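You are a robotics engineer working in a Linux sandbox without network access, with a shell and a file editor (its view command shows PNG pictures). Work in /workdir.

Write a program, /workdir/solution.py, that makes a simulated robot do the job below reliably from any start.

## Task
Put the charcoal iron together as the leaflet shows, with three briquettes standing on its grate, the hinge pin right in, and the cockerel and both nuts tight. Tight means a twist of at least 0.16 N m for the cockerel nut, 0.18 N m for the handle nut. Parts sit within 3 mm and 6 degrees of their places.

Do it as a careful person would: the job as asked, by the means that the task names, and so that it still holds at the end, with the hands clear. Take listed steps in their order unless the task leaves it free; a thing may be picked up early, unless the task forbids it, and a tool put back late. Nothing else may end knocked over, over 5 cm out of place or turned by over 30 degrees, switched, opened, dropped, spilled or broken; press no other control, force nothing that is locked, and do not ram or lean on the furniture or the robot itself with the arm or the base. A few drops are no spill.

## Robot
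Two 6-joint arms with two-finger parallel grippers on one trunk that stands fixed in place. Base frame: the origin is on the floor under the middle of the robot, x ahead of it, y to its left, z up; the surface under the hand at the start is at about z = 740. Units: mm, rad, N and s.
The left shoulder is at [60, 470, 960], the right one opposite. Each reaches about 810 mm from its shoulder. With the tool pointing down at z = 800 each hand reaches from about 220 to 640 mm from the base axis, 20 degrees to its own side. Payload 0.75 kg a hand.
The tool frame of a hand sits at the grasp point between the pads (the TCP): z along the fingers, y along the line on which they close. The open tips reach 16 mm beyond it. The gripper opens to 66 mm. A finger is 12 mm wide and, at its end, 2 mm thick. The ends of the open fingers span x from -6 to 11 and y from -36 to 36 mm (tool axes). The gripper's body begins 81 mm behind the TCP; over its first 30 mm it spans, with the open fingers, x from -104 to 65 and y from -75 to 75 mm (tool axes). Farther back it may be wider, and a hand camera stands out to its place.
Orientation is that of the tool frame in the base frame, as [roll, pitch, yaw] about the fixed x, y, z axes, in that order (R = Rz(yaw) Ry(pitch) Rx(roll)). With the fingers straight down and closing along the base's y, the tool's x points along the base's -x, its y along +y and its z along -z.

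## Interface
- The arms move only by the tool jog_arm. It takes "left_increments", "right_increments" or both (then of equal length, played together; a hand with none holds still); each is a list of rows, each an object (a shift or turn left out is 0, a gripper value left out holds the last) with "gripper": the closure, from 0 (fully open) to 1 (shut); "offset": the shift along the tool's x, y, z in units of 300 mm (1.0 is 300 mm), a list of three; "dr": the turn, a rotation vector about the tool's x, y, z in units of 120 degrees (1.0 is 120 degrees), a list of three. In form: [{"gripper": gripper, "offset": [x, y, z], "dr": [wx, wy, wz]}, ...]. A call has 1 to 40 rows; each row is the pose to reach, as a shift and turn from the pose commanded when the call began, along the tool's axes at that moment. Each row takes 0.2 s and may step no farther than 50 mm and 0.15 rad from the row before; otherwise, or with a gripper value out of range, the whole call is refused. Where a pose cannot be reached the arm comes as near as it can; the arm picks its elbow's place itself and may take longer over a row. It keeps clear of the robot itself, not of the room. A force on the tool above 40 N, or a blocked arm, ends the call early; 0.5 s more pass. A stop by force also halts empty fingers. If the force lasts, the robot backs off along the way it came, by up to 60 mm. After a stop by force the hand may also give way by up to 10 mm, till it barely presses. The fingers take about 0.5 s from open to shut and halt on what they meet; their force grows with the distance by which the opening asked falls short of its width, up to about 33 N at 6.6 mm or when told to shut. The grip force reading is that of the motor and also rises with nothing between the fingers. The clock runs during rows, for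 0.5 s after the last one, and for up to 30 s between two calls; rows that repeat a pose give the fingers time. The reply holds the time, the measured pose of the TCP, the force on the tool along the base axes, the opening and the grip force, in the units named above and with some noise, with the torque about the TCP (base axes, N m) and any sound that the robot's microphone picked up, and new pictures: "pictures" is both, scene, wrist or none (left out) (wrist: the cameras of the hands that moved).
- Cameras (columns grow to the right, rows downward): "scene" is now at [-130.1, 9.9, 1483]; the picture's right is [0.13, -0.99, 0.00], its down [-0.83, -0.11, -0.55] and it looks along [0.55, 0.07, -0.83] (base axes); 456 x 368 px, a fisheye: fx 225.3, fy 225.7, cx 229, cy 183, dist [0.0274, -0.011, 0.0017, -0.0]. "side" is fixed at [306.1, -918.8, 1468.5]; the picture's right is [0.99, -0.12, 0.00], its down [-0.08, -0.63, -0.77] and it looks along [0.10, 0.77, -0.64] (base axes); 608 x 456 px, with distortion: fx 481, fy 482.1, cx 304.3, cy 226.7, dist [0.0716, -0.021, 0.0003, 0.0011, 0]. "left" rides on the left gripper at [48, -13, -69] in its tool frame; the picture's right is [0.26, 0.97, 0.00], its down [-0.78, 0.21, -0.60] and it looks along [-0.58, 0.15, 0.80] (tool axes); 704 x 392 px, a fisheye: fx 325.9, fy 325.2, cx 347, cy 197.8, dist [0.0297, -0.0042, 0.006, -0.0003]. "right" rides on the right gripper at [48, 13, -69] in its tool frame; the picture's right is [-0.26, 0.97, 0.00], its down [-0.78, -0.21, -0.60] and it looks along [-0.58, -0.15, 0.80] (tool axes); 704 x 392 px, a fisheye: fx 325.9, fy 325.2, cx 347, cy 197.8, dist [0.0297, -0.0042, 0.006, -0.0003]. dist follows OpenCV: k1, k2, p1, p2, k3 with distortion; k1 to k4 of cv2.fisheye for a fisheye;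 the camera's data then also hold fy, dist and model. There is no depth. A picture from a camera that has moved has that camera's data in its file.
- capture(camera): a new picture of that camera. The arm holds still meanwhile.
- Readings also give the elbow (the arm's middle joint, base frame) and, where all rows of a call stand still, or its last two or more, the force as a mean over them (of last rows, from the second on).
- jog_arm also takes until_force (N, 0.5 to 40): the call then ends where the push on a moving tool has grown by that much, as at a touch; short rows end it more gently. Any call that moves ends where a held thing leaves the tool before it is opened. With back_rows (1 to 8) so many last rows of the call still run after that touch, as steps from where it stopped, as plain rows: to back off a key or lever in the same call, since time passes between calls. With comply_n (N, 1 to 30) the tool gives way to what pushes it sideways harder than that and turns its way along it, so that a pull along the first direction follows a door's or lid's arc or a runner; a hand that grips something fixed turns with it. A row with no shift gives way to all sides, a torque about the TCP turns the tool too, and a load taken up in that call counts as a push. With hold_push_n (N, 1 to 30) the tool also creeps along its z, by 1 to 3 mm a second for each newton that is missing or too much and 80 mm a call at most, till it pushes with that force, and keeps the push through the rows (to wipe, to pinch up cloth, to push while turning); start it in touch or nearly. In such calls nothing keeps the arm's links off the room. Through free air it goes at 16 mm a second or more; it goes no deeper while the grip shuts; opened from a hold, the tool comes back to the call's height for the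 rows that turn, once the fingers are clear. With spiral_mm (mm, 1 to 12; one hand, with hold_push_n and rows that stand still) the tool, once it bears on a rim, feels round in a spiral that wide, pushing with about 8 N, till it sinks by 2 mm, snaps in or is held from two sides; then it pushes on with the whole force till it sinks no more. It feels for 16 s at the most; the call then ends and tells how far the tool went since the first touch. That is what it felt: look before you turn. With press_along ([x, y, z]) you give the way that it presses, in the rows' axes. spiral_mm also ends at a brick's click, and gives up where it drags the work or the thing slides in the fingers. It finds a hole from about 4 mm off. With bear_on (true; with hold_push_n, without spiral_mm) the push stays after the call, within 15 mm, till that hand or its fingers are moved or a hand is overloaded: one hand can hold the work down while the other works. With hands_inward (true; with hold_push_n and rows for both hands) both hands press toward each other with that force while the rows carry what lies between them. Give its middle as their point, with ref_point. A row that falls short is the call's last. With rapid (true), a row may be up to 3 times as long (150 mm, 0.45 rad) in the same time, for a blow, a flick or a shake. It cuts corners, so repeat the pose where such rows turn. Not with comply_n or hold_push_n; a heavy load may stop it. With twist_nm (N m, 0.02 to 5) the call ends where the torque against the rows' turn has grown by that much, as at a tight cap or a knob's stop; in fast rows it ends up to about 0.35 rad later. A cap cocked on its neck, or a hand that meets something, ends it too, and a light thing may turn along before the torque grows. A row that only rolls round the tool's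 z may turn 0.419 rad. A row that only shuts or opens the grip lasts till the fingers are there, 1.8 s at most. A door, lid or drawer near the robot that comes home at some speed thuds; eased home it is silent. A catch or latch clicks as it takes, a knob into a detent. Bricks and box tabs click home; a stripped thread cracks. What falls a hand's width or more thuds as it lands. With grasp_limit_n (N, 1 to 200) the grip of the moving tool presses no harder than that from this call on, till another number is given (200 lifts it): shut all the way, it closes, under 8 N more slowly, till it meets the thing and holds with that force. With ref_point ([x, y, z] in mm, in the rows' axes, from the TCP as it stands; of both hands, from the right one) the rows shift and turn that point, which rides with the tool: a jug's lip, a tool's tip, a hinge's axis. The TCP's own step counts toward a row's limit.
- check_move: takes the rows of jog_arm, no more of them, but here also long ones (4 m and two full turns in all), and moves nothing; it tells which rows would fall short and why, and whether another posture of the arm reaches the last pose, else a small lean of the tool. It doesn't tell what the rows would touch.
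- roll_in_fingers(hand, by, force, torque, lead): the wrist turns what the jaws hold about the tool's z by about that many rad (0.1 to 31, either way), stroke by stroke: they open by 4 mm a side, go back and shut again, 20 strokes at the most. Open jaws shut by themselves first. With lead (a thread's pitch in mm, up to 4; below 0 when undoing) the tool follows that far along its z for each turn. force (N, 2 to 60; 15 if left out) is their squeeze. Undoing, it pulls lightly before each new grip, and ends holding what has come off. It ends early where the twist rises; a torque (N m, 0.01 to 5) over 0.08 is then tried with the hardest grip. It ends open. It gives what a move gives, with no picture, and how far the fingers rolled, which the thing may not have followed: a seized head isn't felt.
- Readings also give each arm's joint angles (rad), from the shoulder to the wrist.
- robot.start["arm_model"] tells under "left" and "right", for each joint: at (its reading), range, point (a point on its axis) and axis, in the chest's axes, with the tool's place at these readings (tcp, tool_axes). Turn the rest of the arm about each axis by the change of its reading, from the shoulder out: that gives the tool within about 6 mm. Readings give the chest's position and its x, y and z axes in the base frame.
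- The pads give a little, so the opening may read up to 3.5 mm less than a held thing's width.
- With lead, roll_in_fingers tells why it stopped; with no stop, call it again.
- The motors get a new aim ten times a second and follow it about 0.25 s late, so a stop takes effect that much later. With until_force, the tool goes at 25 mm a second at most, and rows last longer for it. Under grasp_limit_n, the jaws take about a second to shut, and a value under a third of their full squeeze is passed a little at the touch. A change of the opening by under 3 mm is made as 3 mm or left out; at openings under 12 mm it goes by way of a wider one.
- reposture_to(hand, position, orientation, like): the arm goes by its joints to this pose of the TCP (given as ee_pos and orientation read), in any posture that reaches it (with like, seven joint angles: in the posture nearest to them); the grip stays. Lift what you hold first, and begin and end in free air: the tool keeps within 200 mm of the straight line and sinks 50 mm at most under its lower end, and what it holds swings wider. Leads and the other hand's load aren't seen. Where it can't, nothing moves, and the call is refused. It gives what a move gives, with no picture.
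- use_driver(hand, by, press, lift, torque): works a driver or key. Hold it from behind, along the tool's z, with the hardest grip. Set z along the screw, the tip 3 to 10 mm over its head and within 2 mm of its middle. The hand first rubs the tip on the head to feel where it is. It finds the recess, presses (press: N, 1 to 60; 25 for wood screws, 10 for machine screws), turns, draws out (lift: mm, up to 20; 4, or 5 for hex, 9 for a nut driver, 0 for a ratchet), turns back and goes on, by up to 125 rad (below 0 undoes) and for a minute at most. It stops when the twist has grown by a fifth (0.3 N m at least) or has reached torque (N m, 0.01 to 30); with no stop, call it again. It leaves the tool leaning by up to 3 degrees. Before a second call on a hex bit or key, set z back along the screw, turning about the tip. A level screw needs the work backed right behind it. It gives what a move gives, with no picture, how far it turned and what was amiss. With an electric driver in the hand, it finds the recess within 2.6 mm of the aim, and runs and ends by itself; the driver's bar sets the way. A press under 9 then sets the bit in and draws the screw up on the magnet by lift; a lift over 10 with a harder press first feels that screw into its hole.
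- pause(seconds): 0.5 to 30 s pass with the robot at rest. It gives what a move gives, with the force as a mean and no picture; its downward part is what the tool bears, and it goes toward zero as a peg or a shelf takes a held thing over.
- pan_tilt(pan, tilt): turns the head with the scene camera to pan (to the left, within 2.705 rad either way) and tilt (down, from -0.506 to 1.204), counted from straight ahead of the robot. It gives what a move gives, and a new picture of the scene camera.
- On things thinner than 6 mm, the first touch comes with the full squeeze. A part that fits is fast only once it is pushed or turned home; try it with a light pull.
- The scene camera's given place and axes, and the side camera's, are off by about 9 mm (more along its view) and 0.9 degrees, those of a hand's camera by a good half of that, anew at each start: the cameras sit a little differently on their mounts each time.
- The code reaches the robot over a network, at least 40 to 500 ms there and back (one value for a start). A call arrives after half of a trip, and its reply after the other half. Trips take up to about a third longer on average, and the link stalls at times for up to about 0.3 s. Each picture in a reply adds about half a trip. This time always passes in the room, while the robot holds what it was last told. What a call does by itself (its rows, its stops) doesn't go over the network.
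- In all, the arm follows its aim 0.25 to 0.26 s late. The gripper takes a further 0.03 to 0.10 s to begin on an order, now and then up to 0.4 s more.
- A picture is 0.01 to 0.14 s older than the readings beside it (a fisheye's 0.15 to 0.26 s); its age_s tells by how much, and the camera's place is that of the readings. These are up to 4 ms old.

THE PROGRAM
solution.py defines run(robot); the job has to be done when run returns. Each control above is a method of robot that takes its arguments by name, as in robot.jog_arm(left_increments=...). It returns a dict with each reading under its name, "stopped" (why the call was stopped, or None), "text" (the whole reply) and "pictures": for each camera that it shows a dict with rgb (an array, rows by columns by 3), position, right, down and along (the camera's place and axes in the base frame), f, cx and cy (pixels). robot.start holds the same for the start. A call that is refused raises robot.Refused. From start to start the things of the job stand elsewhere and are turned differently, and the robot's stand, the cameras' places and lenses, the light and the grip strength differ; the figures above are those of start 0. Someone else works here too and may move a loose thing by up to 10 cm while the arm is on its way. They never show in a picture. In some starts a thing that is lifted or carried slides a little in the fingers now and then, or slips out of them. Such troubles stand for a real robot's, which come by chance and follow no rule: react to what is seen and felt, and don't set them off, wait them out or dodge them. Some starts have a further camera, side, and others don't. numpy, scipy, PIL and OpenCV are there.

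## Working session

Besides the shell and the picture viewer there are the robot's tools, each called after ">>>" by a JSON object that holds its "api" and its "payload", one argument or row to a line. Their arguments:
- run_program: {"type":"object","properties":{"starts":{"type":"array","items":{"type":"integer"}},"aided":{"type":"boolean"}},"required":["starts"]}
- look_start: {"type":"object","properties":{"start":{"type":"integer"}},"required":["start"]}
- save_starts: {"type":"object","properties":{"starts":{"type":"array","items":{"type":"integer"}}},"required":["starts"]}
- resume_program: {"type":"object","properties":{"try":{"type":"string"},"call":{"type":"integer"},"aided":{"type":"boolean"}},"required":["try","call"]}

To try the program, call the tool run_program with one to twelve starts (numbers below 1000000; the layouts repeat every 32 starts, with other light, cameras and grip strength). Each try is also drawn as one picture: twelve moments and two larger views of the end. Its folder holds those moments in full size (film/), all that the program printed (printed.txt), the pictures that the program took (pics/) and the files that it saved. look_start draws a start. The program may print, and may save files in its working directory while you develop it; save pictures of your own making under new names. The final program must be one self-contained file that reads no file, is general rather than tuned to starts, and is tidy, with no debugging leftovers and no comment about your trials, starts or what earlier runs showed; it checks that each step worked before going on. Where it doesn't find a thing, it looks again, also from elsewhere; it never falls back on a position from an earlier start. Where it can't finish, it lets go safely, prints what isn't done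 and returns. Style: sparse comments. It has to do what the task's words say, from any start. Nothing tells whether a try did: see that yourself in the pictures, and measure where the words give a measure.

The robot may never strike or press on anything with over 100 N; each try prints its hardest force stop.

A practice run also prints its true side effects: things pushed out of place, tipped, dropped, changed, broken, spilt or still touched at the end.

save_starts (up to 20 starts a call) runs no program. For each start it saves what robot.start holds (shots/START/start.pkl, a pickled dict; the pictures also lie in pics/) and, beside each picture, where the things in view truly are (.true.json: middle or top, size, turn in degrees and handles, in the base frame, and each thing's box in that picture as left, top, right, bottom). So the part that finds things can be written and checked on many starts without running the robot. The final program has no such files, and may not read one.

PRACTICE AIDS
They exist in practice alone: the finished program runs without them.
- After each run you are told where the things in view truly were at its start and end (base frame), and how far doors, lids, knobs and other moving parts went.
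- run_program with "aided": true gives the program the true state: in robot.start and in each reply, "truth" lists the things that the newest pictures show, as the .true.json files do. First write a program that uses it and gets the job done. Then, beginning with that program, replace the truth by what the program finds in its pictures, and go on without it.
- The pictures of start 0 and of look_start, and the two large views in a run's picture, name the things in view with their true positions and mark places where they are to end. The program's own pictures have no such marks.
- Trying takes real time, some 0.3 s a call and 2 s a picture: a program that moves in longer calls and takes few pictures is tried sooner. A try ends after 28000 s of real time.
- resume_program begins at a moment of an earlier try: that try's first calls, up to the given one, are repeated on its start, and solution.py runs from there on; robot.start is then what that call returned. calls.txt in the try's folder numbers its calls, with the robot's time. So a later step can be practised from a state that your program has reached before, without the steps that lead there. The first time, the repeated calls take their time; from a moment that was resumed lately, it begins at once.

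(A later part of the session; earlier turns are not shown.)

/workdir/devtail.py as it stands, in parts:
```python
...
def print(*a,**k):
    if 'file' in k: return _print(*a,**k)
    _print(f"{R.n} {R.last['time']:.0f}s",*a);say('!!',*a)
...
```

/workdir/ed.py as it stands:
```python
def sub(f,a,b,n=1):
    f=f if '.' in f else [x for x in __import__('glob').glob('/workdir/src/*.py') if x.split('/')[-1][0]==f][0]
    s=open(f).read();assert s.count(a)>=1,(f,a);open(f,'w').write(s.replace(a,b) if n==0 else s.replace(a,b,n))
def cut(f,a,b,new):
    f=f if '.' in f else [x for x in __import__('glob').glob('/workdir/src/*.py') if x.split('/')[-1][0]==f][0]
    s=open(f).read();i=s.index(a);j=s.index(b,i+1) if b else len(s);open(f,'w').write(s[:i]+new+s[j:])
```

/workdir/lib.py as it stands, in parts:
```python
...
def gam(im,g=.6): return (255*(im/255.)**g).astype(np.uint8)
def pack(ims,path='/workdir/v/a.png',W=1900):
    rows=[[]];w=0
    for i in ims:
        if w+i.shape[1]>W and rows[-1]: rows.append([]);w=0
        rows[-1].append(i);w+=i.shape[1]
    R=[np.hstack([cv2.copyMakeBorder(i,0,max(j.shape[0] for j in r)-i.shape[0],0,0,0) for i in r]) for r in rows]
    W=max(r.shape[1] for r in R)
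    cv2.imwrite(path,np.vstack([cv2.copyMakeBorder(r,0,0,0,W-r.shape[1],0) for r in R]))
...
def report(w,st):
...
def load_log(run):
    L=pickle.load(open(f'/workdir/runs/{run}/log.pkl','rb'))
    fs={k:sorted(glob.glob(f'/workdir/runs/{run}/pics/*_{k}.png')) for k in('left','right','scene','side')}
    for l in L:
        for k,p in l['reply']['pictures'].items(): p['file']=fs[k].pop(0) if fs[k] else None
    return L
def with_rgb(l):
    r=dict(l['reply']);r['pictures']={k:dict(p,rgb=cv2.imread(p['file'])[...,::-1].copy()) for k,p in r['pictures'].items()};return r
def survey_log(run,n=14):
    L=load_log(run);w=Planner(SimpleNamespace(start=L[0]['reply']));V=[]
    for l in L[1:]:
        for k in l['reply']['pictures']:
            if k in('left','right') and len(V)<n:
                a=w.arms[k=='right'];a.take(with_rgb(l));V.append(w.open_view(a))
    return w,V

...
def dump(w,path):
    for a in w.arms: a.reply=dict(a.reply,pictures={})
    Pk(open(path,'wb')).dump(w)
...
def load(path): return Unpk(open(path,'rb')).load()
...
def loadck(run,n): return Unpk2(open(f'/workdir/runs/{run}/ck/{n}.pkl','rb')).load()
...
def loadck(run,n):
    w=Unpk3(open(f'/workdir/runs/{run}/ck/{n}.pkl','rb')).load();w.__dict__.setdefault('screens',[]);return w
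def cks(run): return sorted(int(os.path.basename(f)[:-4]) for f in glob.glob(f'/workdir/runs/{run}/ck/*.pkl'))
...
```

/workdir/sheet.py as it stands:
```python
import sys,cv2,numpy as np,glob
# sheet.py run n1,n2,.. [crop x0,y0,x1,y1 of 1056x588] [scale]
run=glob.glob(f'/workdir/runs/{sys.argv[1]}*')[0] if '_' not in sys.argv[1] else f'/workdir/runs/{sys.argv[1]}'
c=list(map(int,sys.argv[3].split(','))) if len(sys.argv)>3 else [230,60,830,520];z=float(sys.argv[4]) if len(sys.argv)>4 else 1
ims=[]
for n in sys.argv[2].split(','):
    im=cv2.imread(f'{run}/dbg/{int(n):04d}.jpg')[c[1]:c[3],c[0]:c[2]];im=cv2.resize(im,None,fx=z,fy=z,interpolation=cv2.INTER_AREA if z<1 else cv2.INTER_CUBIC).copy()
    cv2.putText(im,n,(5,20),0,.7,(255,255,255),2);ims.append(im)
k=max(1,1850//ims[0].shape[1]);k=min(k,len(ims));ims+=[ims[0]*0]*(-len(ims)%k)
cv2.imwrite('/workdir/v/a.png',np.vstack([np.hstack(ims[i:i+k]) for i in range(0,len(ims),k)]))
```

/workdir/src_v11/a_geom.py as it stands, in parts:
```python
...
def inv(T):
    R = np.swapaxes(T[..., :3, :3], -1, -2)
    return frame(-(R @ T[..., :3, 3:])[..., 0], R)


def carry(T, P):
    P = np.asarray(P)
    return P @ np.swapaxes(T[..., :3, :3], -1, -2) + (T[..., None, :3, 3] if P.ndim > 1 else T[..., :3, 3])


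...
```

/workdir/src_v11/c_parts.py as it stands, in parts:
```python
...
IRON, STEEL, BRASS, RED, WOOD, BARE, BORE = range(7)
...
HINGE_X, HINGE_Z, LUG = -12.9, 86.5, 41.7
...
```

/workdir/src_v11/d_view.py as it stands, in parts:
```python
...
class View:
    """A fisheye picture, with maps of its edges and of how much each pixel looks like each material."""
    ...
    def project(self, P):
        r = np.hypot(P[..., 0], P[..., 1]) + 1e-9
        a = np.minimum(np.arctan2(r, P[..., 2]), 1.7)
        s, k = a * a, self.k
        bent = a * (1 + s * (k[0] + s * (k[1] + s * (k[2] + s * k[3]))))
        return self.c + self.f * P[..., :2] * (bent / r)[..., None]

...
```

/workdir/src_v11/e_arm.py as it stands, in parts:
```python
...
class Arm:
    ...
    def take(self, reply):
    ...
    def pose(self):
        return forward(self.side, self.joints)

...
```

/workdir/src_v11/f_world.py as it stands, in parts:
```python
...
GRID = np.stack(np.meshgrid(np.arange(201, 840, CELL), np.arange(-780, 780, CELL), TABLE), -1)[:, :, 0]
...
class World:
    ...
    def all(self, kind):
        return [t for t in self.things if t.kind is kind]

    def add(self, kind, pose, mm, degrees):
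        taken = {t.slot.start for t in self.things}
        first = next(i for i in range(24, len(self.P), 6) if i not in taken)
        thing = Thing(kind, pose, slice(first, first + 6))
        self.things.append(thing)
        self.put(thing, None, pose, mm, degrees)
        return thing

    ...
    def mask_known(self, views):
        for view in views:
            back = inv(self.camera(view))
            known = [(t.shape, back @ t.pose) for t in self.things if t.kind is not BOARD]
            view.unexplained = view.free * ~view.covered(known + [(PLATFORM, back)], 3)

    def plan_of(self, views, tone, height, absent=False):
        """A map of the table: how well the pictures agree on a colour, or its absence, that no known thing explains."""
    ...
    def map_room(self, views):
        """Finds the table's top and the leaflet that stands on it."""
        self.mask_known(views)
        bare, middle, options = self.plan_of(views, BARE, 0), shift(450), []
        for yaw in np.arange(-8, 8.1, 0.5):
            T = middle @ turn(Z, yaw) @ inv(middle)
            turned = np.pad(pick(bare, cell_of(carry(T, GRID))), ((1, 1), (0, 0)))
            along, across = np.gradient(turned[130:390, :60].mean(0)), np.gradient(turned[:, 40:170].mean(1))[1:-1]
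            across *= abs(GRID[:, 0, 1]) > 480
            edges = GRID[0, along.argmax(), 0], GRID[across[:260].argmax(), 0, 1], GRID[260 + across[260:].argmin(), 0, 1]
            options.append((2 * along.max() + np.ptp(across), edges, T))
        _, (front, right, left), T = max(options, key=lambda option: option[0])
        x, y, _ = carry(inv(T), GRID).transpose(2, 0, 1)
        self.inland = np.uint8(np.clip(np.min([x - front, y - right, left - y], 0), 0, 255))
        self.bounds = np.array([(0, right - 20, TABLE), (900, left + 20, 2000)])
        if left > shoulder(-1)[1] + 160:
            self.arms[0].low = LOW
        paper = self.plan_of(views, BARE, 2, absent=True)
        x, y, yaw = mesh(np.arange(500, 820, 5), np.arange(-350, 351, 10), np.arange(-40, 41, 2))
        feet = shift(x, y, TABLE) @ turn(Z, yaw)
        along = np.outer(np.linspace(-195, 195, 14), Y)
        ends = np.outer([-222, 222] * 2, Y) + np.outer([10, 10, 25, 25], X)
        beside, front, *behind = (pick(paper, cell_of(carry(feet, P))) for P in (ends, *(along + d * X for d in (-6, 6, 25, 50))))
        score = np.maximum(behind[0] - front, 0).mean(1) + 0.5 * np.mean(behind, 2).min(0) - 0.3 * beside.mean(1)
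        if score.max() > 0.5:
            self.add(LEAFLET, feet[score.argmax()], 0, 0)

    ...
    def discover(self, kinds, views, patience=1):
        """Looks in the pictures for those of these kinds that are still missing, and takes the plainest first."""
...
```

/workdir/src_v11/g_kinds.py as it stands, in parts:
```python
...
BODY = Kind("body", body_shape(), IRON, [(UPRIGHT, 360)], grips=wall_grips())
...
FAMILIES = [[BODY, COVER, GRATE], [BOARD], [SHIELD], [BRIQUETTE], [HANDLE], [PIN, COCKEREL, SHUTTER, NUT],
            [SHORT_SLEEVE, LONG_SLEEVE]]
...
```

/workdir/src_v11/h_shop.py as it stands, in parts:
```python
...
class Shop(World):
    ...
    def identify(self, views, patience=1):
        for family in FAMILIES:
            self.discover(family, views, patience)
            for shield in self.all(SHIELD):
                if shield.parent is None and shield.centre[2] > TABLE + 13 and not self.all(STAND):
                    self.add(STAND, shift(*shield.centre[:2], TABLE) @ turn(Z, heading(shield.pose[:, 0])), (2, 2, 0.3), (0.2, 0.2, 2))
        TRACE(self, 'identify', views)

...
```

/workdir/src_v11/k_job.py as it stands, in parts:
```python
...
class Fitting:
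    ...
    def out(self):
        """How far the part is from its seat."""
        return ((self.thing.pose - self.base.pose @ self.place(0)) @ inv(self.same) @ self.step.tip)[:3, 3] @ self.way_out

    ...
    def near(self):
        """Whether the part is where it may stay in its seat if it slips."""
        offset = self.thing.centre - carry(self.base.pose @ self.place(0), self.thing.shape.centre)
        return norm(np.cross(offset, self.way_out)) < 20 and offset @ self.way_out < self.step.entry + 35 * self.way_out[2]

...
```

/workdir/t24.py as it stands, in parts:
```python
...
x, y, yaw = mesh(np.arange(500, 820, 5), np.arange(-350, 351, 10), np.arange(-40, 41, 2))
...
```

View /workdir/v/a.png

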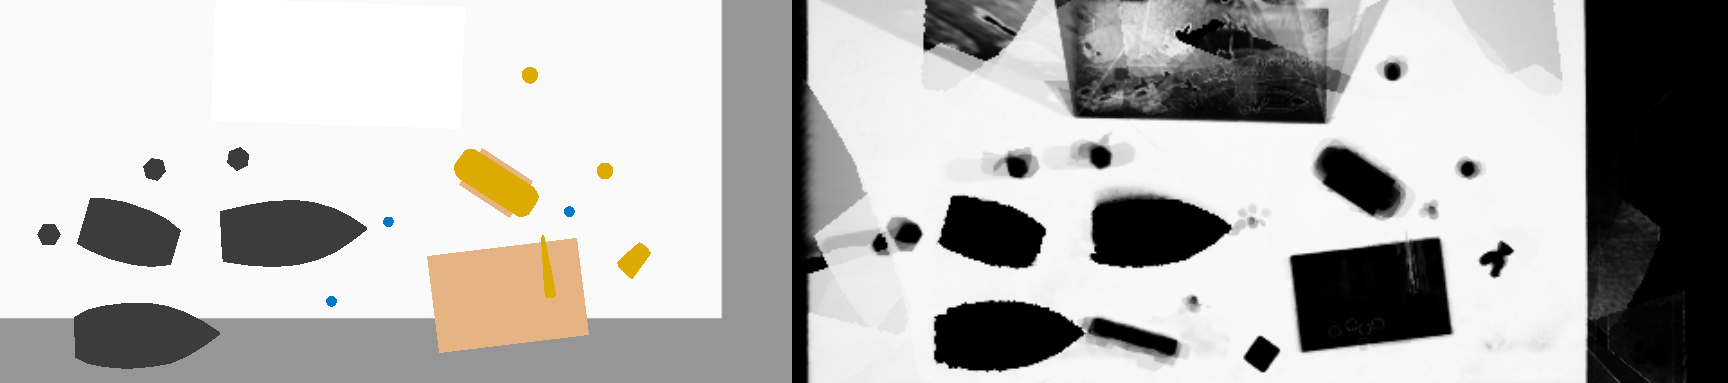

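```bash
cd /workdir; export OMP_NUM_THREADS=1; cat > t29.py <<'EOF'
exec(open('/workdir/lib.py').read())
cv2.setNumThreads(1)
runs=[os.path.basename(os.path.dirname(f)) for f in sorted(glob.glob('/workdir/runs/*/log.pkl'))]
seen=set();out={}
for run in runs[::-1]:
    st=int(run.split('start')[1]) if 'start' in run else None
    if st is None or st%32 in seen or st%2!=int(sys.argv[1]): continue
    try:
        L=pickle.load(open(f'/workdir/runs/{run}/log.pkl','rb'))
        if L[0]['reply']['time']>5: continue
        w,V=survey_log(run,14)
        if len(V)<14: continue
    except Exception as e: continue
    seen.add(st%32)
    for f in FAMILIES[:2]: w.discover(f,V)
    w.mask_known(V);bare=w.plan_of(V,BARE,0);out[run]=bare
    w.map_room(V)
    p=bare[130:390,:60].mean(0)
    print(run,st%32,'front',GRID[0,np.argmax(w.inland[260]>0),0],'known',round(min(carry(t.pose,t.shape.corners)[:,0].min() for t in w.things)),w.bounds[:,1],p[:40:3].round().astype(int),flush=True)
pickle.dump(out,open(f'/tmp/bare{sys.argv[1]}.pkl','wb'))
EOF
(timeout 500 python3 t29.py 0 > d0.txt 2>&1 &); timeout 500 python3 t29.py 1 > d1.txt 2>&1; sleep 15; cat d0.txt d1.txt
```

```text
036_start208 16 front 243.0 known 261 [-665.  674.] [ 55  52  47  43  83 243 247 204 191 175 152 131 122 104]
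036_start206 14 front 237.0 known 262 [-569.  767.] [ 62  57  52  50 245 246 238 195 167 159 156 153 134 109]
034_start202 10 front 243.0 known 264 [-725.  614.] [ 43  37  33  31 100 247 245 241 232 224 205 189 143 134]
034_start200 8 front 240.0 known 268 [-566.  773.] [ 59  58  55  53 176 248 247 246 240 235 222 195 165 141]
033_start194 2 front 234.0 known 276 [-671.  671.] [ 46  43  45  50 247 246 241 241 224 194 184 179 106 100]
033_start192 0 front 237.0 known 227 [-671.  668.] [ 78  74  71  50 172 167 154 139 148 157 160 165 169 174]
032_start190 30 front 231.0 known 287 [-569.  770.] [ 45  42  39 117 247 247 244 242 244 231 214 201 119 109]
032_start180 20 front 291.0 known 323 [-626.  710.] [126 121 112 109 105  98  89  81  75  72 226 232 229 223]
032_start172 12 front 288.0 known 329 [-671.  665.] [ 53  53  52  53  51  49  50  48  47  63 243 233 208 192]
032_start166 6 front 285.0 known 333 [-623.  716.] [ 92  93  90  87  88  85  80  75  71 177 242 242 240 235]
029_start132 4 front 237.0 known 259 [-668.  671.] [ 50  51  46  45 247 248 239 203 190 183 177 168 108  86]
016_start18 18 front 240.0 known 290 [-779.  569.] [ 81  77  71  64 174 240 224 215 203 190 154 145 138 130]
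036_start205 13 front 288.0 known 320 [-623.  713.] [ 77  73  71  73  78  77  75  74  73  76 243 240 243 243]
036_start203 11 front 309.0 known 225 [-566.  773.] [246 247 244 235 219 201 173 139 115 100 110 125 142 150]
034_start199 7 front 237.0 known 242 [-674.  668.] [ 58  55  56  56 240 202 184 171 179 181 178 169  93  82]
034_start197 5 front 228.0 known 248 [-620.  719.] [ 45  42  40 233 248 223 202 194 185 175 167 132  88  90]
033_start195 3 front 234.0 known 258 [-617.  722.] [ 55  55  55  80 247 247 228 208 194 181 157 135 119 101]
033_start193 1 front 246.0 known 292 [-674.  665.] [ 70  64  57  52  53 245 247 243 237 220 188 177 166 163]
031_start9 9 front 240.0 known 253 [-668.  671.] [ 42  39  40  38 106 245 205 187 175 169 165 161 152 127]
030_start159 31 front 237.0 known 258 [-671.  665.] [ 44  41  39  40 241 245 219 172 145 118 100 103 106 106]
029_start151 23 front 240.0 known 288 [-722.  614.] [ 56  48  45  44 164 244 237 231 229 231 197 181 124 110]
029_start143 15 front 240.0 known 269 [-569.  770.] [ 93  80  76  67 152 212 208 210 214 217 213 203 176  89]
012_start27 27 front 291.0 known 331 [-566.  776.] [ 42  42  52  49  52  56  59  76  82  87 206 241 241 242]
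```

```bash
cd /workdir; export OMP_NUM_THREADS=1; cat > /tmp/e.py <<'EOF'
exec(open('/workdir/ed.py').read())
sub('f','''            along, across = np.gradient(turned[130:390, :60].mean(0)), np.gradient(turned[:, 40:170].mean(1))[1:-1]
''','''            near = turned[130:390, :60].mean(0)
            along, across = np.gradient(near), np.gradient(turned[:, 40:170].mean(1))[1:-1]
            if near[0] > 0.75:  # the top reaches up to the robot's platform
                along[0] = 0.5
''')
EOF
python3 /tmp/e.py; cat > t28.py <<'EOF'
exec(open('/workdir/lib.py').read())
run='036_start203'
w,V=survey_log(run,14)
for f in FAMILIES[:2]: w.discover(f,V)
w.map_room(V)
print(w.bounds);print([(y,GRID[0,np.argmax(w.inland[int((y+780)/3)]>0),0]) for y in (-400,0,400)])
w.identify(V);w.identify(V,2);print(report(w,11))
EOF
python3 t28.py; python3 - <<'EOF'
import pickle,numpy as np
TR=pickle.load(open('/workdir/truth0.pkl','rb'))
print([(k,round(min(x['centre'][0] for x in TR[k])),round(max(x['centre'][0] for x in TR[k]))) for k in sorted(TR)])
EOF
for r in 205 206 208; do echo $r; grep -E "watch|felt|pulled|seated|!!|leap|lost" runs/036_start$r/trace.txt | cut -c1-150; done
```

```text
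[[   0. -566.  740.]
 [ 900.  773. 2000.]]
[(-400, np.float64(204.0)), (0, np.float64(204.0)), (400, np.float64(204.0))]
bod62 lid73 gra59 shi81 bri77 bri78 bri81 han58 hin55 coc62 shu73 nut74 nut76 sho77 sho77 lon80 lon74 off [-3.  4.  0.]
[(0, 261, 730), (1, 281, 708), (2, 282, 704), (3, 304, 630), (4, 318, 696), (5, 266, 710), (6, 355, 786), (7, 265, 679), (8, 311, 736), (9, 296, 684), (10, 285, 642), (11, 251, 579), (12, 322, 730), (13, 301, 743), (14, 282, 723), (15, 248, 703), (16, 303, 664), (17, 277, 701), (18, 266, 672), (19, 276, 636), (20, 312, 705), (21, 279, 681), (22, 262, 713), (23, 269, 683), (24, 306, 748), (25, 273, 586), (26, 304, 706), (27, 302, 680), (28, 268, 645), (29, 293, 704), (30, 271, 699), (31, 281, 682), (32, 261, 730), (33, 281, 708), (64, 261, 730), (65, 281, 708)]
205
30 136s !! Trying again: the handle seems to have moved
31 142s lost handle[408. 129. 752.]
31 142s !! Trying again: the handle is not where it was
76 272s !! Trying again: the left arm was halted: stopped in row 5 (left hand): the held thing left the tool; the commanded pose is now the measured o
76 272s lost lid[382. 339. 840.]
126 422s leap body[426. 162. 788.] -18 score0.15 n607 share0.58 False
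126 422s leap body[426. 162. 788.] 18 score0.11 n452 share0.34 False
197 591s seated shutter[402.  57. 777.] [-0.1  0.5 -2.7] [-0.7  0.6  0.4] score0.61 n202 share0.46
225 654s seated grate[386. 148. 780.] [ 0.  -0.6 -0. ] [-0.2  0.3 -0.3] score0.50 n1470 share0.66
247 702s seated briquette[378. 192. 783.] [-0.2 -0.2 -0.1] [-0.1 -0.1  0.1] score0.39 n271 share0.74
255 724s leap briquette[392. 140. 857.] -24 score0.28 n440 share0.87 False
255 724s leap briquette[383. 150. 856.] 24 score0.15 n631 share1.00 False
255 724s leap briquette[395. 136. 861.] -48 score0.18 n477 share0.99 False
255 724s leap briquette[379. 155. 860.] 48 score0.12 n616 share0.97 False
256 726s leap briquette[391. 141. 847.] -24 score0.21 n472 share1.00 False
256 726s leap briquette[382. 151. 847.] 24 score0.14 n602 share1.00 False
256 726s leap briquette[394. 137. 852.] -48 score0.16 n529 share0.99 False
256 726s leap briquette[378. 155. 851.] 48 score0.12 n630 share0.98 False
257 729s leap briquette[390. 141. 840.] -24 score0.19 n477 share1.00 False
257 729s leap briquette[382. 151. 840.] 24 score0.14 n606 share1.00 False
257 729s leap briquette[394. 137. 844.] -48 score0.17 n553 share1.00 False
257 729s leap briquette[378. 155. 844.] 48 score0.09 n583 share0.87 False
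269 748s seated briquette[387. 145. 783.] [-0.6 -0.1 -0.4] [ 0.   0.4 -0.1] score0.51 n311 share1.00
308 833s seated briquette[396.  99. 782.] [ 0.3 -0.1 -0.9] [-0.1  0.3  0. ] score0.41 n274 share0.83
320 874s leap body[384. 162. 787.] -18 score0.00 n0 share0.00 False
320 874s leap body[384. 162. 787.] 18 score0.00 n0 share0.00 False
337 906s leap body[384. 161. 787.] -18 score0.24 n255 share0.22 False
337 906s leap body[384. 161. 787.] 18 score0.20 n281 share0.25 False
337 906s seated lid[384. 161. 870.] [-0.4  0.2  0.8] [ 0.2  0.2 -0.3] score0.78 n700 share0.41
428 1154s watch [-0.7 -3.3 -0.8] [-0.2 -0.1 -0.2]
428 1154s watch [-0.7 -3.5 -0.7] [ 0.1 -0.2 -0.2]
449 1190s seated hinge pin[367. -46. 826.] [-0.6 -1.7  0.1] [ 0.4  0.  -0.4] score0.69 n163 share0.28
450 1195s seated hinge pin[367. -46. 826.] [-0.4 -1.6  0.1] [ 0.3 -0.  -0.4] score0.65 n147 share0.30
451 1201s seated hinge pin[368. -45. 826.] [-0.4 -2.9 -0.1] [0.8 0.  0.1] score0.71 n91 share0.22
466 1229s seated hinge pin[367. -46. 826.] [-0.5 -1.9  0.3] [ 0.5  0.  -0.4] score0.69 n161 share0.29
467 1235s seated hinge pin[366. -46. 826.] [ 0.3 -1.4  0. ] [ 0.5 -0.  -0.6] score0.71 n131 share0.26
474 1254s leap cockerel[ 401. -501.  801.] -24 score0.26 n699 share0.95 False
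474 1254s leap cockerel[ 401. -500.  806.] 24 score0.17 n761 share0.84 False
474 1254s leap cockerel[ 400. -500.  799.] -48 score0.24 n658 share0.89 False
474 1254s leap cockerel[ 400. -499.  807.] 48 score0.19 n774 share0.86 False
476 1265s leap cockerel[551.  61. 805.] -24 score0.25 n606 share0.82 False
476 1265s leap cockerel[549.  57. 805.] 24 score0.19 n806 share0.85 False
476 1265s leap cockerel[552.  63. 806.] -48 score0.19 n640 share0.90 False
476 1265s leap cockerel[548.  56. 806.] 48 score0.16 n761 share0.84 False
513 1360s leap lid[343.  65. 869.] -18 score0.25 n258 share0.21 False
513 1360s leap lid[343.  65. 869.] 18 score0.05 n396 share0.29 False
514 1363s leap lid[343.  65. 869.] -18 score0.11 n542 share0.40 False
514 1363s leap lid[343.  65. 869.] 18 score0.15 n586 share0.42 False
529 1403s pulled l gap7.6 F[  2.  -3. -18.] False 8.2 -0.0
605 1545s seated cockerel[329. 151. 846.] [ 0.4 -0.4 -2. ] [ 0.4 -0.9 -2. ] score0.49 n407 share1.00
629 1601s seated short sleeve[353.  -4. 831.] [-0.3  0.3 -0.3] [-0.  -0.1 -0. ] score0.39 n84 share0.85
661 1693s leap short sleeve[335. 103. 954.] -24 score0.15 n231 share0.82 False
661 1693s leap short sleeve[335. 103. 954.] 24 score0.16 n251 share0.80 False
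661 1693s leap short sleeve[335. 103. 954.] -48 score0.18 n252 share0.84 False
661 1693s leap short sleeve[335. 103. 954.] 48 score0.18 n205 share0.62 False
663 1698s leap short sleeve[337. 105. 938.] -24 score0.21 n235 share0.84 False
663 1698s leap short sleeve[337. 105. 937.] 24 score0.34 n239 share0.83 True
663 1698s leap short sleeve[337. 105. 938.] -48 score0.20 n242 share0.79 False
663 1698s leap short sleeve[337. 105. 938.] 48 score0.12 n276 share0.88 False
673 1715s seated short sleeve[336. 105. 830.] [ 0.1  0.1 -0.6] [0.  0.3 0. ] score0.47 n82 share0.83
685 1751s leap lid[343.  65. 869.] -18 score0.11 n96 share0.11 False
685 1751s leap lid[343.  65. 869.] 18 score0.11 n114 share0.13 False
701 1784s seated shield[345.  50. 841.] [-0.3  0.3 -0.9] [0.  0.5 0.1] score0.97 n511 share0.86
725 1838s seated long sleeve[353.  -4. 863.] [0.2 1.  0.7] [ 0.3 -0.1  0. ] score0.69 n100 share0.86
772 1954s seated long sleeve[336. 105. 860.] [ 0.2 -0.1 -2.3] [0.2 0.  0. ] score0.64 n68 share0.57
782 1984s leap lid[342.  65. 870.] -18 score0.14 n611 share0.69 False
782 1984s leap lid[342.  65. 870.] 18 score0.16 n533 share0.59 False
797 2012s seated handle[345.  50. 891.] [-0.3 -0.1 -1.5] [-0.4 -0.7 -0.1] score0.61 n685 share0.81
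821 2074s pulled r gap24.0 F[ -1.  -1. -16.] False 6.9 0.1
873 2178s seated nut[351.  -5. 913.] [0.1 0.3 1.1] [-0.6 -0.1  0.3] score0.60 n293 share1.00
919 2296s leap lid[343.  64. 870.] -18 score0.24 n248 share0.26 False
919 2296s leap lid[342.  64. 870.] 18 score0.34 n222 share0.26 False
935 2334s pulled l gap24.8 F[  3.  -4. -15.] False 5.5 0.2
987 2441s seated nut[337. 104. 912.] [0.4 0.1 0.5] [ 0.2  0.3 -1.4] score0.49 n314 share1.00
206
141 454s seated shutter[363.  30. 775.] [ 0.2  0.1 -4.5] [-0.  -0.1  0.3] score0.72 n196 share0.45
151 485s leap body[379. 134. 788.] -18 score0.86 n158 share0.15 False
151 485s leap body[379. 134. 788.] 18 score0.23 n268 share0.23 False
152 490s leap grate[314. 189. 894.] -24 score0.21 n1853 share0.49 False
152 490s leap grate[298. 191. 893.] 24 score0.13 n2100 share0.56 False
152 490s leap grate[320. 188. 899.] -48 score0.10 n1847 share0.69 False
152 490s leap grate[292. 192. 897.] 48 score0.10 n1769 share0.55 False
170 526s seated grate[377. 121. 780.] [ 0.1 -0.6 -0. ] [-0.3  0.2 -0.2] score0.47 n1425 share0.63
192 572s seated briquette[384. 165. 783.] [-0.1 -0.5 -1. ] [ 0.3  0.1 -0.1] score0.40 n270 share0.74
215 625s seated briquette[378. 118. 783.] [ 0.1 -0.8 -0.9] [ 0.8  0.2 -0.1] score0.34 n281 share0.85
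217 632s seated briquette[377. 118. 785.] [ 0.5 -0.5  1. ] [ 0.6 -0.  -0.2] score0.38 n339 share1.00
219 643s seated briquette[377. 119. 782.] [ 1.  -0.3 -1.3] [ 0.7 -0.2 -0.3] score0.44 n363 share1.00
250 727s leap briquette[369.  70. 856.] -24 score0.36 n580 share1.00 True
250 727s leap briquette[366.  66. 857.] 24 score0.16 n656 share1.00 False
250 727s leap briquette[374.  77. 861.] -48 score0.16 n562 share1.00 False
250 727s leap briquette[363.  62. 859.] 48 score0.12 n641 share0.92 False
251 730s leap briquette[373.  74. 845.] -24 score0.21 n569 share1.00 False
251 730s leap briquette[367.  66. 844.] 24 score0.17 n673 share1.00 False
251 730s leap briquette[375.  77. 848.] -48 score0.16 n607 share1.00 False
251 730s leap briquette[364.  63. 847.] 48 score0.11 n635 share0.89 False
252 732s leap briquette[369.  71. 838.] -24 score0.35 n581 share1.00 True
252 732s leap briquette[366.  67. 839.] 24 score0.17 n641 share1.00 False
252 732s leap briquette[375.  78. 843.] -48 score0.16 n557 share1.00 False
252 732s leap briquette[363.  63. 842.] 48 score0.12 n635 share0.88 False
264 751s seated briquette[369.  70. 783.] [-0.3 -0.4 -0.9] [ 0.2 -0.4  0.1] score0.54 n321 share1.00
274 778s leap body[379. 134. 788.] -18 score0.00 n0 share0.00 False
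274 778s leap body[379. 134. 788.] 18 score0.00 n0 share0.00 False
291 810s leap body[379. 134. 788.] -18 score0.11 n266 share0.21 False
291 810s leap body[379. 134. 788.] 18 score0.27 n174 share0.14 False
291 810s seated lid[379. 134. 870.] [-0.4  0.7  0.3] [ 0.6  0.2 -0.5] score0.64 n692 share0.39
324 908s watch [-0.  -1.6  0.8] [-0.1 -0.  -0.1]
324 908s watch [ 0.6 -0.6  1. ] [-0.5  0.3 -0. ]
344 940s seated hinge pin[381. -57. 827.] [ 0.  -3.3  0.2] [ 0.6  0.  -0.2] score0.72 n147 share0.27
345 945s seated hinge pin[379. -57. 827.] [-0.  -2.   0.1] [ 0.3 -0.  -0.2] score0.51 n141 share0.28
347 954s seated hinge pin[380. -57. 827.] [ 0.1 -2.5  0. ] [ 0.1  0.  -0.3] score0.67 n101 share0.21
362 980s seated hinge pin[379. -56. 827.] [ 0.  -1.7  0.2] [ 0.4  0.  -0.3] score0.65 n147 share0.27
363 986s seated hinge pin[379. -56. 827.] [ 0.  -1.4  0.2] [ 0.5 -0.  -0.4] score0.59 n133 share0.26
388 1049s leap cockerel[ 371. -418.  800.] -24 score0.50 n665 share0.95 False
388 1049s leap cockerel[ 371. -418.  804.] 24 score0.19 n777 share0.92 False
388 1049s leap cockerel[ 370. -416.  799.] -48 score0.26 n646 share0.93 False
388 1049s leap cockerel[ 370. -417.  806.] 48 score0.21 n771 share0.92 False
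390 1060s leap cockerel[581.  60. 805.] -24 score0.30 n662 share0.95 False
390 1060s leap cockerel[579.  56. 804.] 24 score0.19 n765 share0.91 False
390 1060s leap cockerel[581.  61. 807.] -48 score0.21 n637 share0.93 False
390 1060s leap cockerel[578.  55. 805.] 48 score0.16 n763 share0.91 False
397 1071s lost cockerel[582.  62. 767.]
437 1173s pulled l gap7.5 F[ -2.   1. -17.] False 5.9 0.3
513 1317s seated cockerel[374. 145. 847.] [-0.2 -0.6 -1.2] [ 0.9 -0.1 -2.5] score0.48 n424 share1.00
534 1361s seated short sleeve[372. -13. 831.] [-0.3  0.1 -0.3] [ 0.5 -0.2 -0. ] score0.58 n60 share0.60
562 1436s leap short sleeve[301.  26. 979.] -24 score0.13 n200 share0.81 False
562 1436s leap short sleeve[300.  26. 980.] 24 score0.16 n176 share0.54 False
562 1436s leap short sleeve[301.  25. 979.] -48 score0.18 n210 share0.76 False
562 1436s leap short sleeve[300.  27. 981.] 48 score0.18 n201 share0.61 False
576 1462s seated short sleeve[372.  98. 830.] [ 0.3  0.1 -1. ] [ 0.1 -0.1  0. ] score0.45 n94 share0.87
585 1489s leap lid[372.  57. 870.] -18 score0.22 n90 share0.10 False
585 1489s leap lid[372.  57. 870.] 18 score0.27 n48 share0.06 False
601 1522s seated shield[372.  42. 842.] [ 0.2  0.6 -0.7] [0.1 0.1 0.1] score0.96 n509 share0.87
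619 1564s felt r gap14.7 F[-4. -9. -1.] 25.5 [-1.2 -1.7 -0.2] 0.2
628 1577s seated long sleeve[372. -13. 863.] [ 0.3 -0.2  0.1] [ 0.2 -0.2  0. ] score0.53 n120 share0.88
670 1676s seated long sleeve[373.  97. 861.] [-0.7 -0.4 -1.8] [0.3 0.5 0. ] score0.71 n92 share0.76
696 1742s leap lid[372.  57. 870.] -18 score0.79 n118 share0.14 False
696 1742s leap lid[372.  57. 870.] 18 score0.86 n112 share0.13 False
712 1776s seated handle[372.  43. 891.] [-0.   0.1 -1.9] [ 0.4 -1.3 -0.4] score0.68 n708 share0.79
736 1836s pulled r gap23.8 F[  1.   1. -14.] False 6.3 0.1
788 1936s seated nut[371. -13. 913.] [0.2 0.3 0.6] [-0.4  0.3  0. ] score0.49 n303 share1.00
850 2095s pulled l gap24.6 F[ -1.   2. -19.] False 6.2 0.3
902 2198s seated nut[373.  97. 912.] [ 0.4 -0.1  0.5] [-0.5  0.   1.6] score0.52 n312 share1.00
208
92 308s leap body[342.  67. 788.] -18 score0.32 n389 share0.27 False
92 308s leap body[342.  67. 788.] 18 score0.17 n352 share0.20 False
93 310s leap body[342.  67. 788.] -18 score0.36 n290 share0.19 False
93 310s leap body[342.  67. 788.] 18 score0.04 n452 share0.26 False
101 324s leap body[325. 157. 788.] -18 score0.70 n517 share0.39 True
101 324s leap body[349. 103. 788.] 18 score0.18 n350 share0.21 False
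119 384s !! Trying again: the shutter seems to have moved
151 442s seated shutter[350.   7. 778.] [-0.1  0.5 -1.2] [ 0.5  0.4 -0.1] score0.77 n141 share0.25
178 502s seated grate[345.  99. 779.] [ 0.1 -0.1 -0.3] [-0.4  0.3 -0.1] score0.53 n1554 share0.76
218 585s seated briquette[344. 144. 782.] [-0.2 -0.4 -1.7] [ 0.1 -0.1 -0. ] score0.52 n257 share0.78
241 630s seated briquette[345.  94. 781.] [-1.4  0.8 -2.3] [-0.8 -1.5 -0. ] score0.47 n240 share0.86
279 705s seated briquette[350.  49. 783.] [-0.1 -1.4 -0.5] [ 0.1  0.3 -0. ] score0.51 n342 share1.00
289 729s leap body[345. 113. 788.] -18 score0.00 n0 share0.00 False
289 729s leap body[345. 113. 788.] 18 score0.00 n0 share0.00 False
306 759s leap body[345. 113. 788.] -18 score0.24 n260 share0.22 False
306 759s leap body[345. 113. 788.] 18 score0.22 n271 share0.24 False
306 759s seated lid[346. 113. 870.] [-0.1 -0.   0.5] [ 0.3 -0.1 -0.1] score0.84 n743 share0.44
345 861s leap lid[335. -22. 869.] -18 score0.23 n196 share0.12 False
345 861s leap lid[335. -22. 869.] 18 score0.14 n266 share0.21 False
354 886s watch [ 0.4 -1.6  0.8] [-0.1 -0.1 -0.1]
354 886s watch [ 0.3 -1.6  0.7] [-0.4  0.2 -0.1]
376 922s seated hinge pin[ 351. -134.  826.] [-0.2  0.4  0.5] [ 1.1  0.  -0.5] score0.66 n163 share0.27
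394 965s lost cockerel[ 492. -483.  763.]
406 1003s leap cockerel[ 491. -484.  802.] -24 score0.25 n742 share0.95 False
406 1003s leap cockerel[ 490. -484.  805.] 24 score0.18 n786 share0.90 False
406 1003s leap cockerel[ 490. -484.  800.] -48 score0.23 n655 share0.88 False
406 1003s leap cockerel[ 489. -483.  806.] 48 score0.19 n812 share0.88 False
409 1020s leap cockerel[ 459. -541.  806.] -24 score0.23 n702 share0.87 False
409 1020s leap cockerel[ 459. -538.  806.] 24 score0.19 n799 share0.83 False
409 1020s leap cockerel[ 459. -543.  808.] -48 score0.22 n641 share0.86 False
409 1020s leap cockerel[ 459. -536.  807.] 48 score0.17 n823 share0.88 False
416 1030s lost cockerel[ 463. -541.  767.]
460 1149s pulled l gap7.4 F[  3.  -6. -12.] False 5.0 0.1
536 1284s seated cockerel[327.  66. 851.] [ 0.9 -1.1  2.8] [-0.8 -1.7 -0.7] score0.50 n389 share1.00
537 1290s seated cockerel[327.  66. 849.] [ 0.5 -0.3  0.6] [-1.1 -2.6 -1.8] score0.64 n428 share1.00
558 1339s seated short sleeve[340. -91. 832.] [ 0.5 -0.3  0.8] [0.1 0.1 0. ] score0.38 n96 share0.87
559 1344s seated short sleeve[340. -92. 940.] [  0.1  -0.1 108.9] [-0.1  0.3 -0. ] score0.53 n89 share0.43
560 1351s seated short sleeve[339. -91. 831.] [ 0.6 -0.2  0. ] [-0.1 -0.1 -0. ] score0.52 n88 share0.90
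577 1392s felt r gap14.2 F[-3. -7. -0.] 62.3 [-0.3  0.2  0.3] -0.3
583 1402s seated short sleeve[331.  18. 831.] [-0.1 -0.1 -0.3] [0.1 0.  0. ] score0.35 n97 share0.89
584 1406s seated short sleeve[331.  18. 831.] [0. 0. 0.] [0. 0. 0.] score0.27 n140 share0.90
585 1412s seated short sleeve[331.  17. 831.] [-0.2  0.  -0. ] [-0.1  0.1 -0. ] score0.38 n146 share0.90
594 1437s leap lid[334. -23. 870.] -18 score0.12 n66 share0.08 False
594 1437s leap lid[334. -23. 870.] 18 score0.09 n84 share0.10 False
610 1470s seated shield[334. -37. 841.] [ 0.2  0.7 -1.2] [0.2 0.  0.1] score0.98 n467 share0.77
633 1514s seated long sleeve[340. -91. 862.] [ 0.5 -0.6 -0.4] [ 0.1 -0.2  0. ] score0.47 n121 share0.88
658 1561s seated long sleeve[330.  19. 861.] [ 0.6  0.2 -1.1] [ 0.   0.1 -0.1] score0.59 n105 share0.86
686 1628s seated handle[336. -38. 891.] [-0.6 -0.6 -1.5] [-0.2 -0.9 -0.3] score0.75 n669 share0.77
710 1686s pulled r gap24.7 F[ -1.   1. -18.] False 6.4 0.1
762 1784s seated nut[339. -92. 913.] [ 0.1 -0.   1.1] [-0.1 -0.1 -1.8] score0.53 n323 share1.00
787 1846s pulled r gap24.0 F[  5.   8. -10.] False 6.0 0.5
839 1943s seated nut[331.  18. 912.] [ 0.5 -0.3  0.6] [-0.4 -0.4  0.5] score0.51 n312 share1.00
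```

```bash
cd /workdir; export OMP_NUM_THREADS=1; awk '$1>=428 && $1<=467' runs/036_start205/trace.txt | cut -c1-140; python3 sheet.py 036_start205 449,450,451,466,467 200,0,860,520 0.9
```

```text
428 1154s watch [-0.7 -3.3 -0.8] [-0.2 -0.1 -0.2]
428 1154s look l lid:0.66/0.95[-0.2 -0.3 -0.2][ 0.  -0.   0.4] hinge pin:0.67/0.92[ 0.4 -1.3 -0.2][ 0.  -0.7 -6.1]
428 1154s watch [-0.7 -3.5 -0.7] [ 0.1 -0.2 -0.2]
432 1164s approach r gap14.4 F[14. 11. -3.] [ 0.4 -0.3  0.1]
433 1165s slide r gap14.4 F[13.  8. -2.] 83 [-3.1  0.6 -0.3] 2.9
434 1167s slide r gap14.4 F[12.  9. -2.] 79.0 [-2.4  0.6 -0.2] 2.3
435 1168s slide r gap14.4 F[12.  9. -3.] 69.6 [-1.2  0.3  0. ] 1.1
436 1170s slide r gap14.4 F[10.  8. -3.] 60.2 [-1.   0.1 -0.4] 1.0
437 1172s slide r gap14.4 F[11.  8. -3.] 50.9 [-1.1  0.   0.2] 1.1
438 1174s slide r gap14.4 F[10.  7. -3.] 41.5 [-1.6  0.  -0.7] 1.5
439 1175s slide r gap14.4 F[ 9.  8. -4.] 32.1 [-1.2 -0.  -0.3] 1.2
440 1177s slide r gap14.4 F[ 9.  6. -4.] 22.8 [-1.3  0.1 -0.2] 1.2
441 1179s slide r gap14.4 F[ 9.  6. -3.] 13.4 [-0.2 -0.  -0.2] 0.2
442 1180s slide r gap14.4 F[ 8.  7. -4.] 4.0 [-1.4  0.1  0.4] 1.3
445 1184s bear r gap14.4 F[11. 10. -7.] -1.2 [-5.   0.3 -0.2]
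448 1189s == CK 6 cpu175
449 1190s look r hinge pin:0.69/0.28[ 0.  -1.5 -1.9][0.2 2.9 3.2]
449 1190s seated hinge pin[367. -46. 826.] [-0.6 -1.7  0.1] [ 0.4  0.  -0.4] score0.69 n163 share0.28
450 1195s look r hinge pin:0.65/0.30[ 0.5 -1.3 -1.7][-0.   0.5 -1.5]
450 1195s seated hinge pin[367. -46. 826.] [-0.4 -1.6  0.1] [ 0.3 -0.  -0.4] score0.65 n147 share0.30
451 1201s look r hinge pin:0.71/0.22[-3.5 -1.1  1.1][-0.1 -0.3 -1.9]
451 1201s seated hinge pin[368. -45. 826.] [-0.4 -2.9 -0.1] [0.8 0.  0.1] score0.71 n91 share0.22
453 1209s look r hinge pin:0.63/0.29[ 1.9 -0.2  0.6][ 0.1 -0.6  3.6]
454 1212s look r hinge pin:0.68/0.27[-0.8 -0.1  0.1][-0.2  2.1  6.1]
455 1214s look r hinge pin:0.71/0.27[0.1 0.3 0.1][0.5 1.1 2.1]
457 1216s reached r gap26.0 F[1. 1. 3.] [-0.4  0.3 -1. ]
458 1218s close r gap14.8 F[3. 2. 4.] w16
459 1219s slide r gap14.8 F[-5. -6.  2.] 4 [0.6 0.2 0.1] -0.6
460 1220s slide r gap14.8 F[ 3.  2. -4.] 4.0 [-0.4  0.4  0.4] 0.3
462 1223s bear r gap14.8 F[11.  9. -5.] 0.9 [-4.4 -0.2  0. ]
465 1228s == CK 6 cpu178
466 1229s look r hinge pin:0.69/0.29[ 0.2 -1.3 -2.3][-0.1  3.2  2.4]
466 1229s seated hinge pin[367. -46. 826.] [-0.5 -1.9  0.3] [ 0.5  0.  -0.4] score0.69 n161 share0.29
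467 1235s look r hinge pin:0.71/0.26[-0.8 -1.1  4.8][ 0.2 -0.4  0. ]
467 1235s seated hinge pin[366. -46. 826.] [ 0.3 -1.4  0. ] [ 0.5 -0.  -0.6] score0.71 n131 share0.26
467 1235s == CK 7 cpu180
467 1235s plan cockerel[ 401. -501.  749.] r41@[ 401. -501.] r60@[550.  60.] l25@[550.  60.] l25@[490. 210.] l0@[490. 210.] l0@[330. 152.]
```

View /workdir/v/a.png

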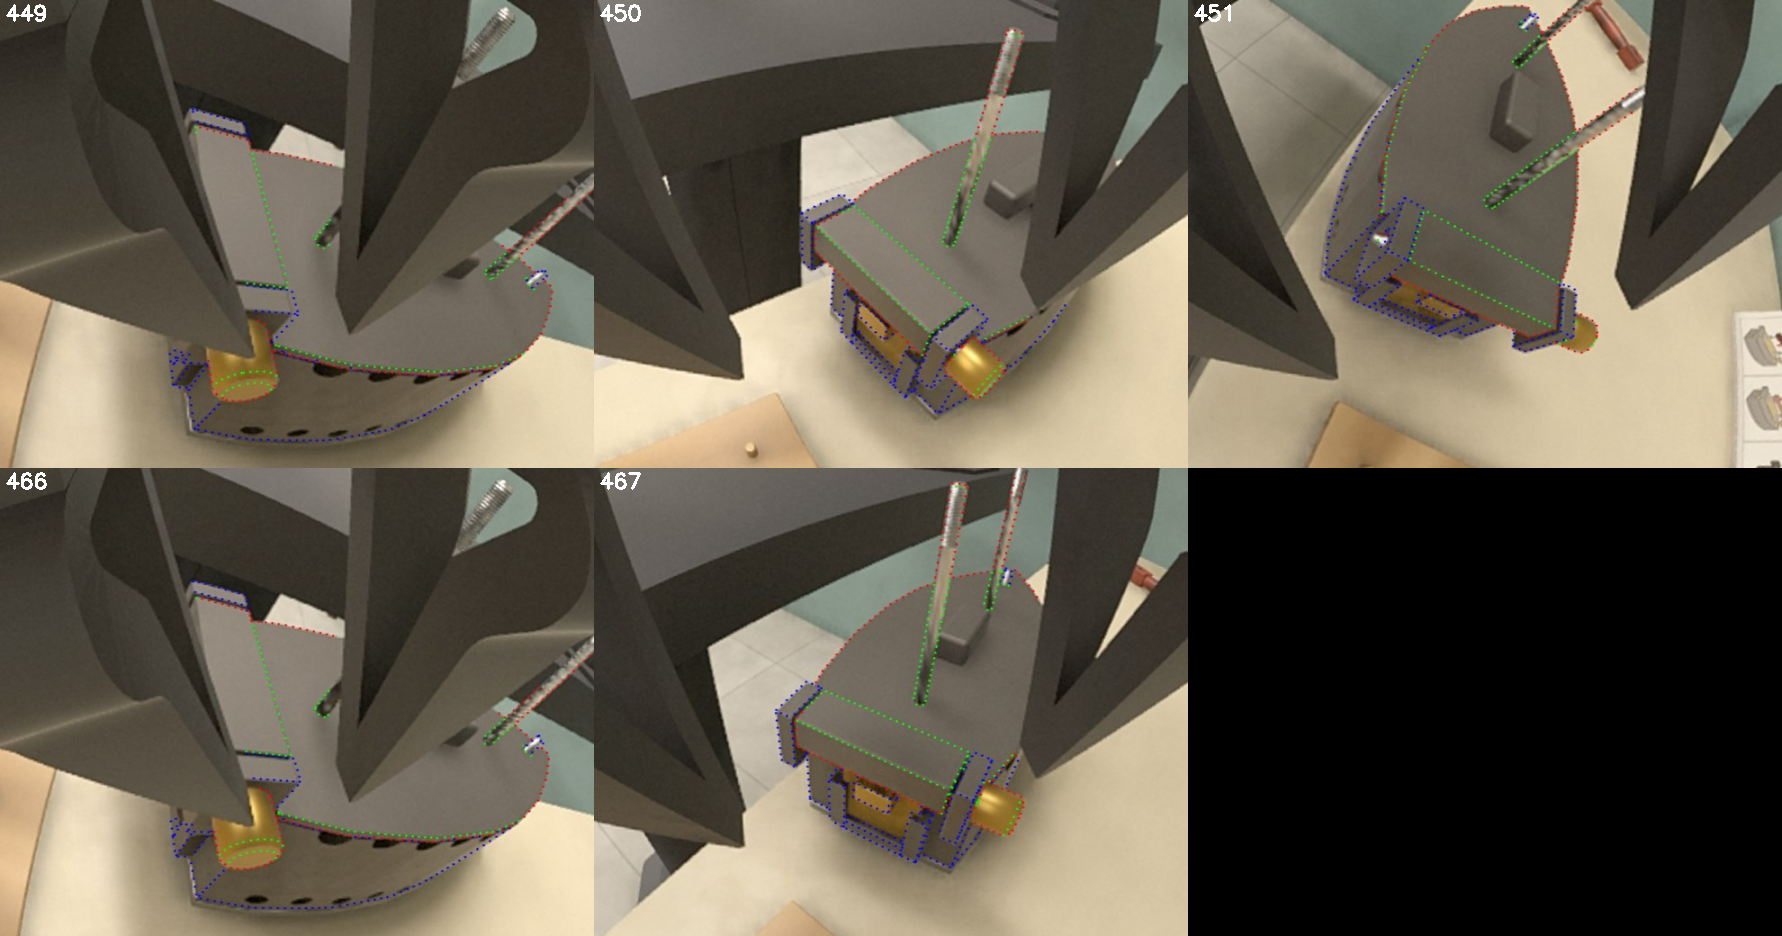

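```bash
cd /workdir; export OMP_NUM_THREADS=1; cat > t30.py <<'EOF'
exec(open('/workdir/lib.py').read())
ims=[]
for run,ns in (('036_start205',(450,451,467)),('036_start206',(345,347,363)),('036_start208',(376,))):
    L=load_log(run);c=[k for k in cks(run) if k>=ns[-1]][0];w=loadck(run,c)
    for l in L:
        if l['n'] in ns:
            r=with_rgb(l);k=list(r['pictures'])[0];a=w.arms[k=='right'];a.take(r)
            v=View(r['pictures'][k]);cam=a.pose@a.mount
            uv=v.project(carry(inv(cam)@w.all(BODY)[0].pose,[[HINGE_X,-45,HINGE_Z],[HINGE_X,43,HINGE_Z]]))
            for p in uv.round().astype(int):
                im=cv2.getRectSubPix(gam(v.rgb)[...,::-1].copy(),(64,64),tuple(map(float,p)));im=cv2.resize(im,None,fx=4.8,fy=4.8,interpolation=cv2.INTER_CUBIC)[::-1,::-1].copy()
                cv2.putText(im,f"{run[-3:]} {l['n']}",(5,20),0,.6,(255,255,255),2);ims.append(im)
pack(ims)
EOF
python3 t30.py
```

```text
(no output)
```

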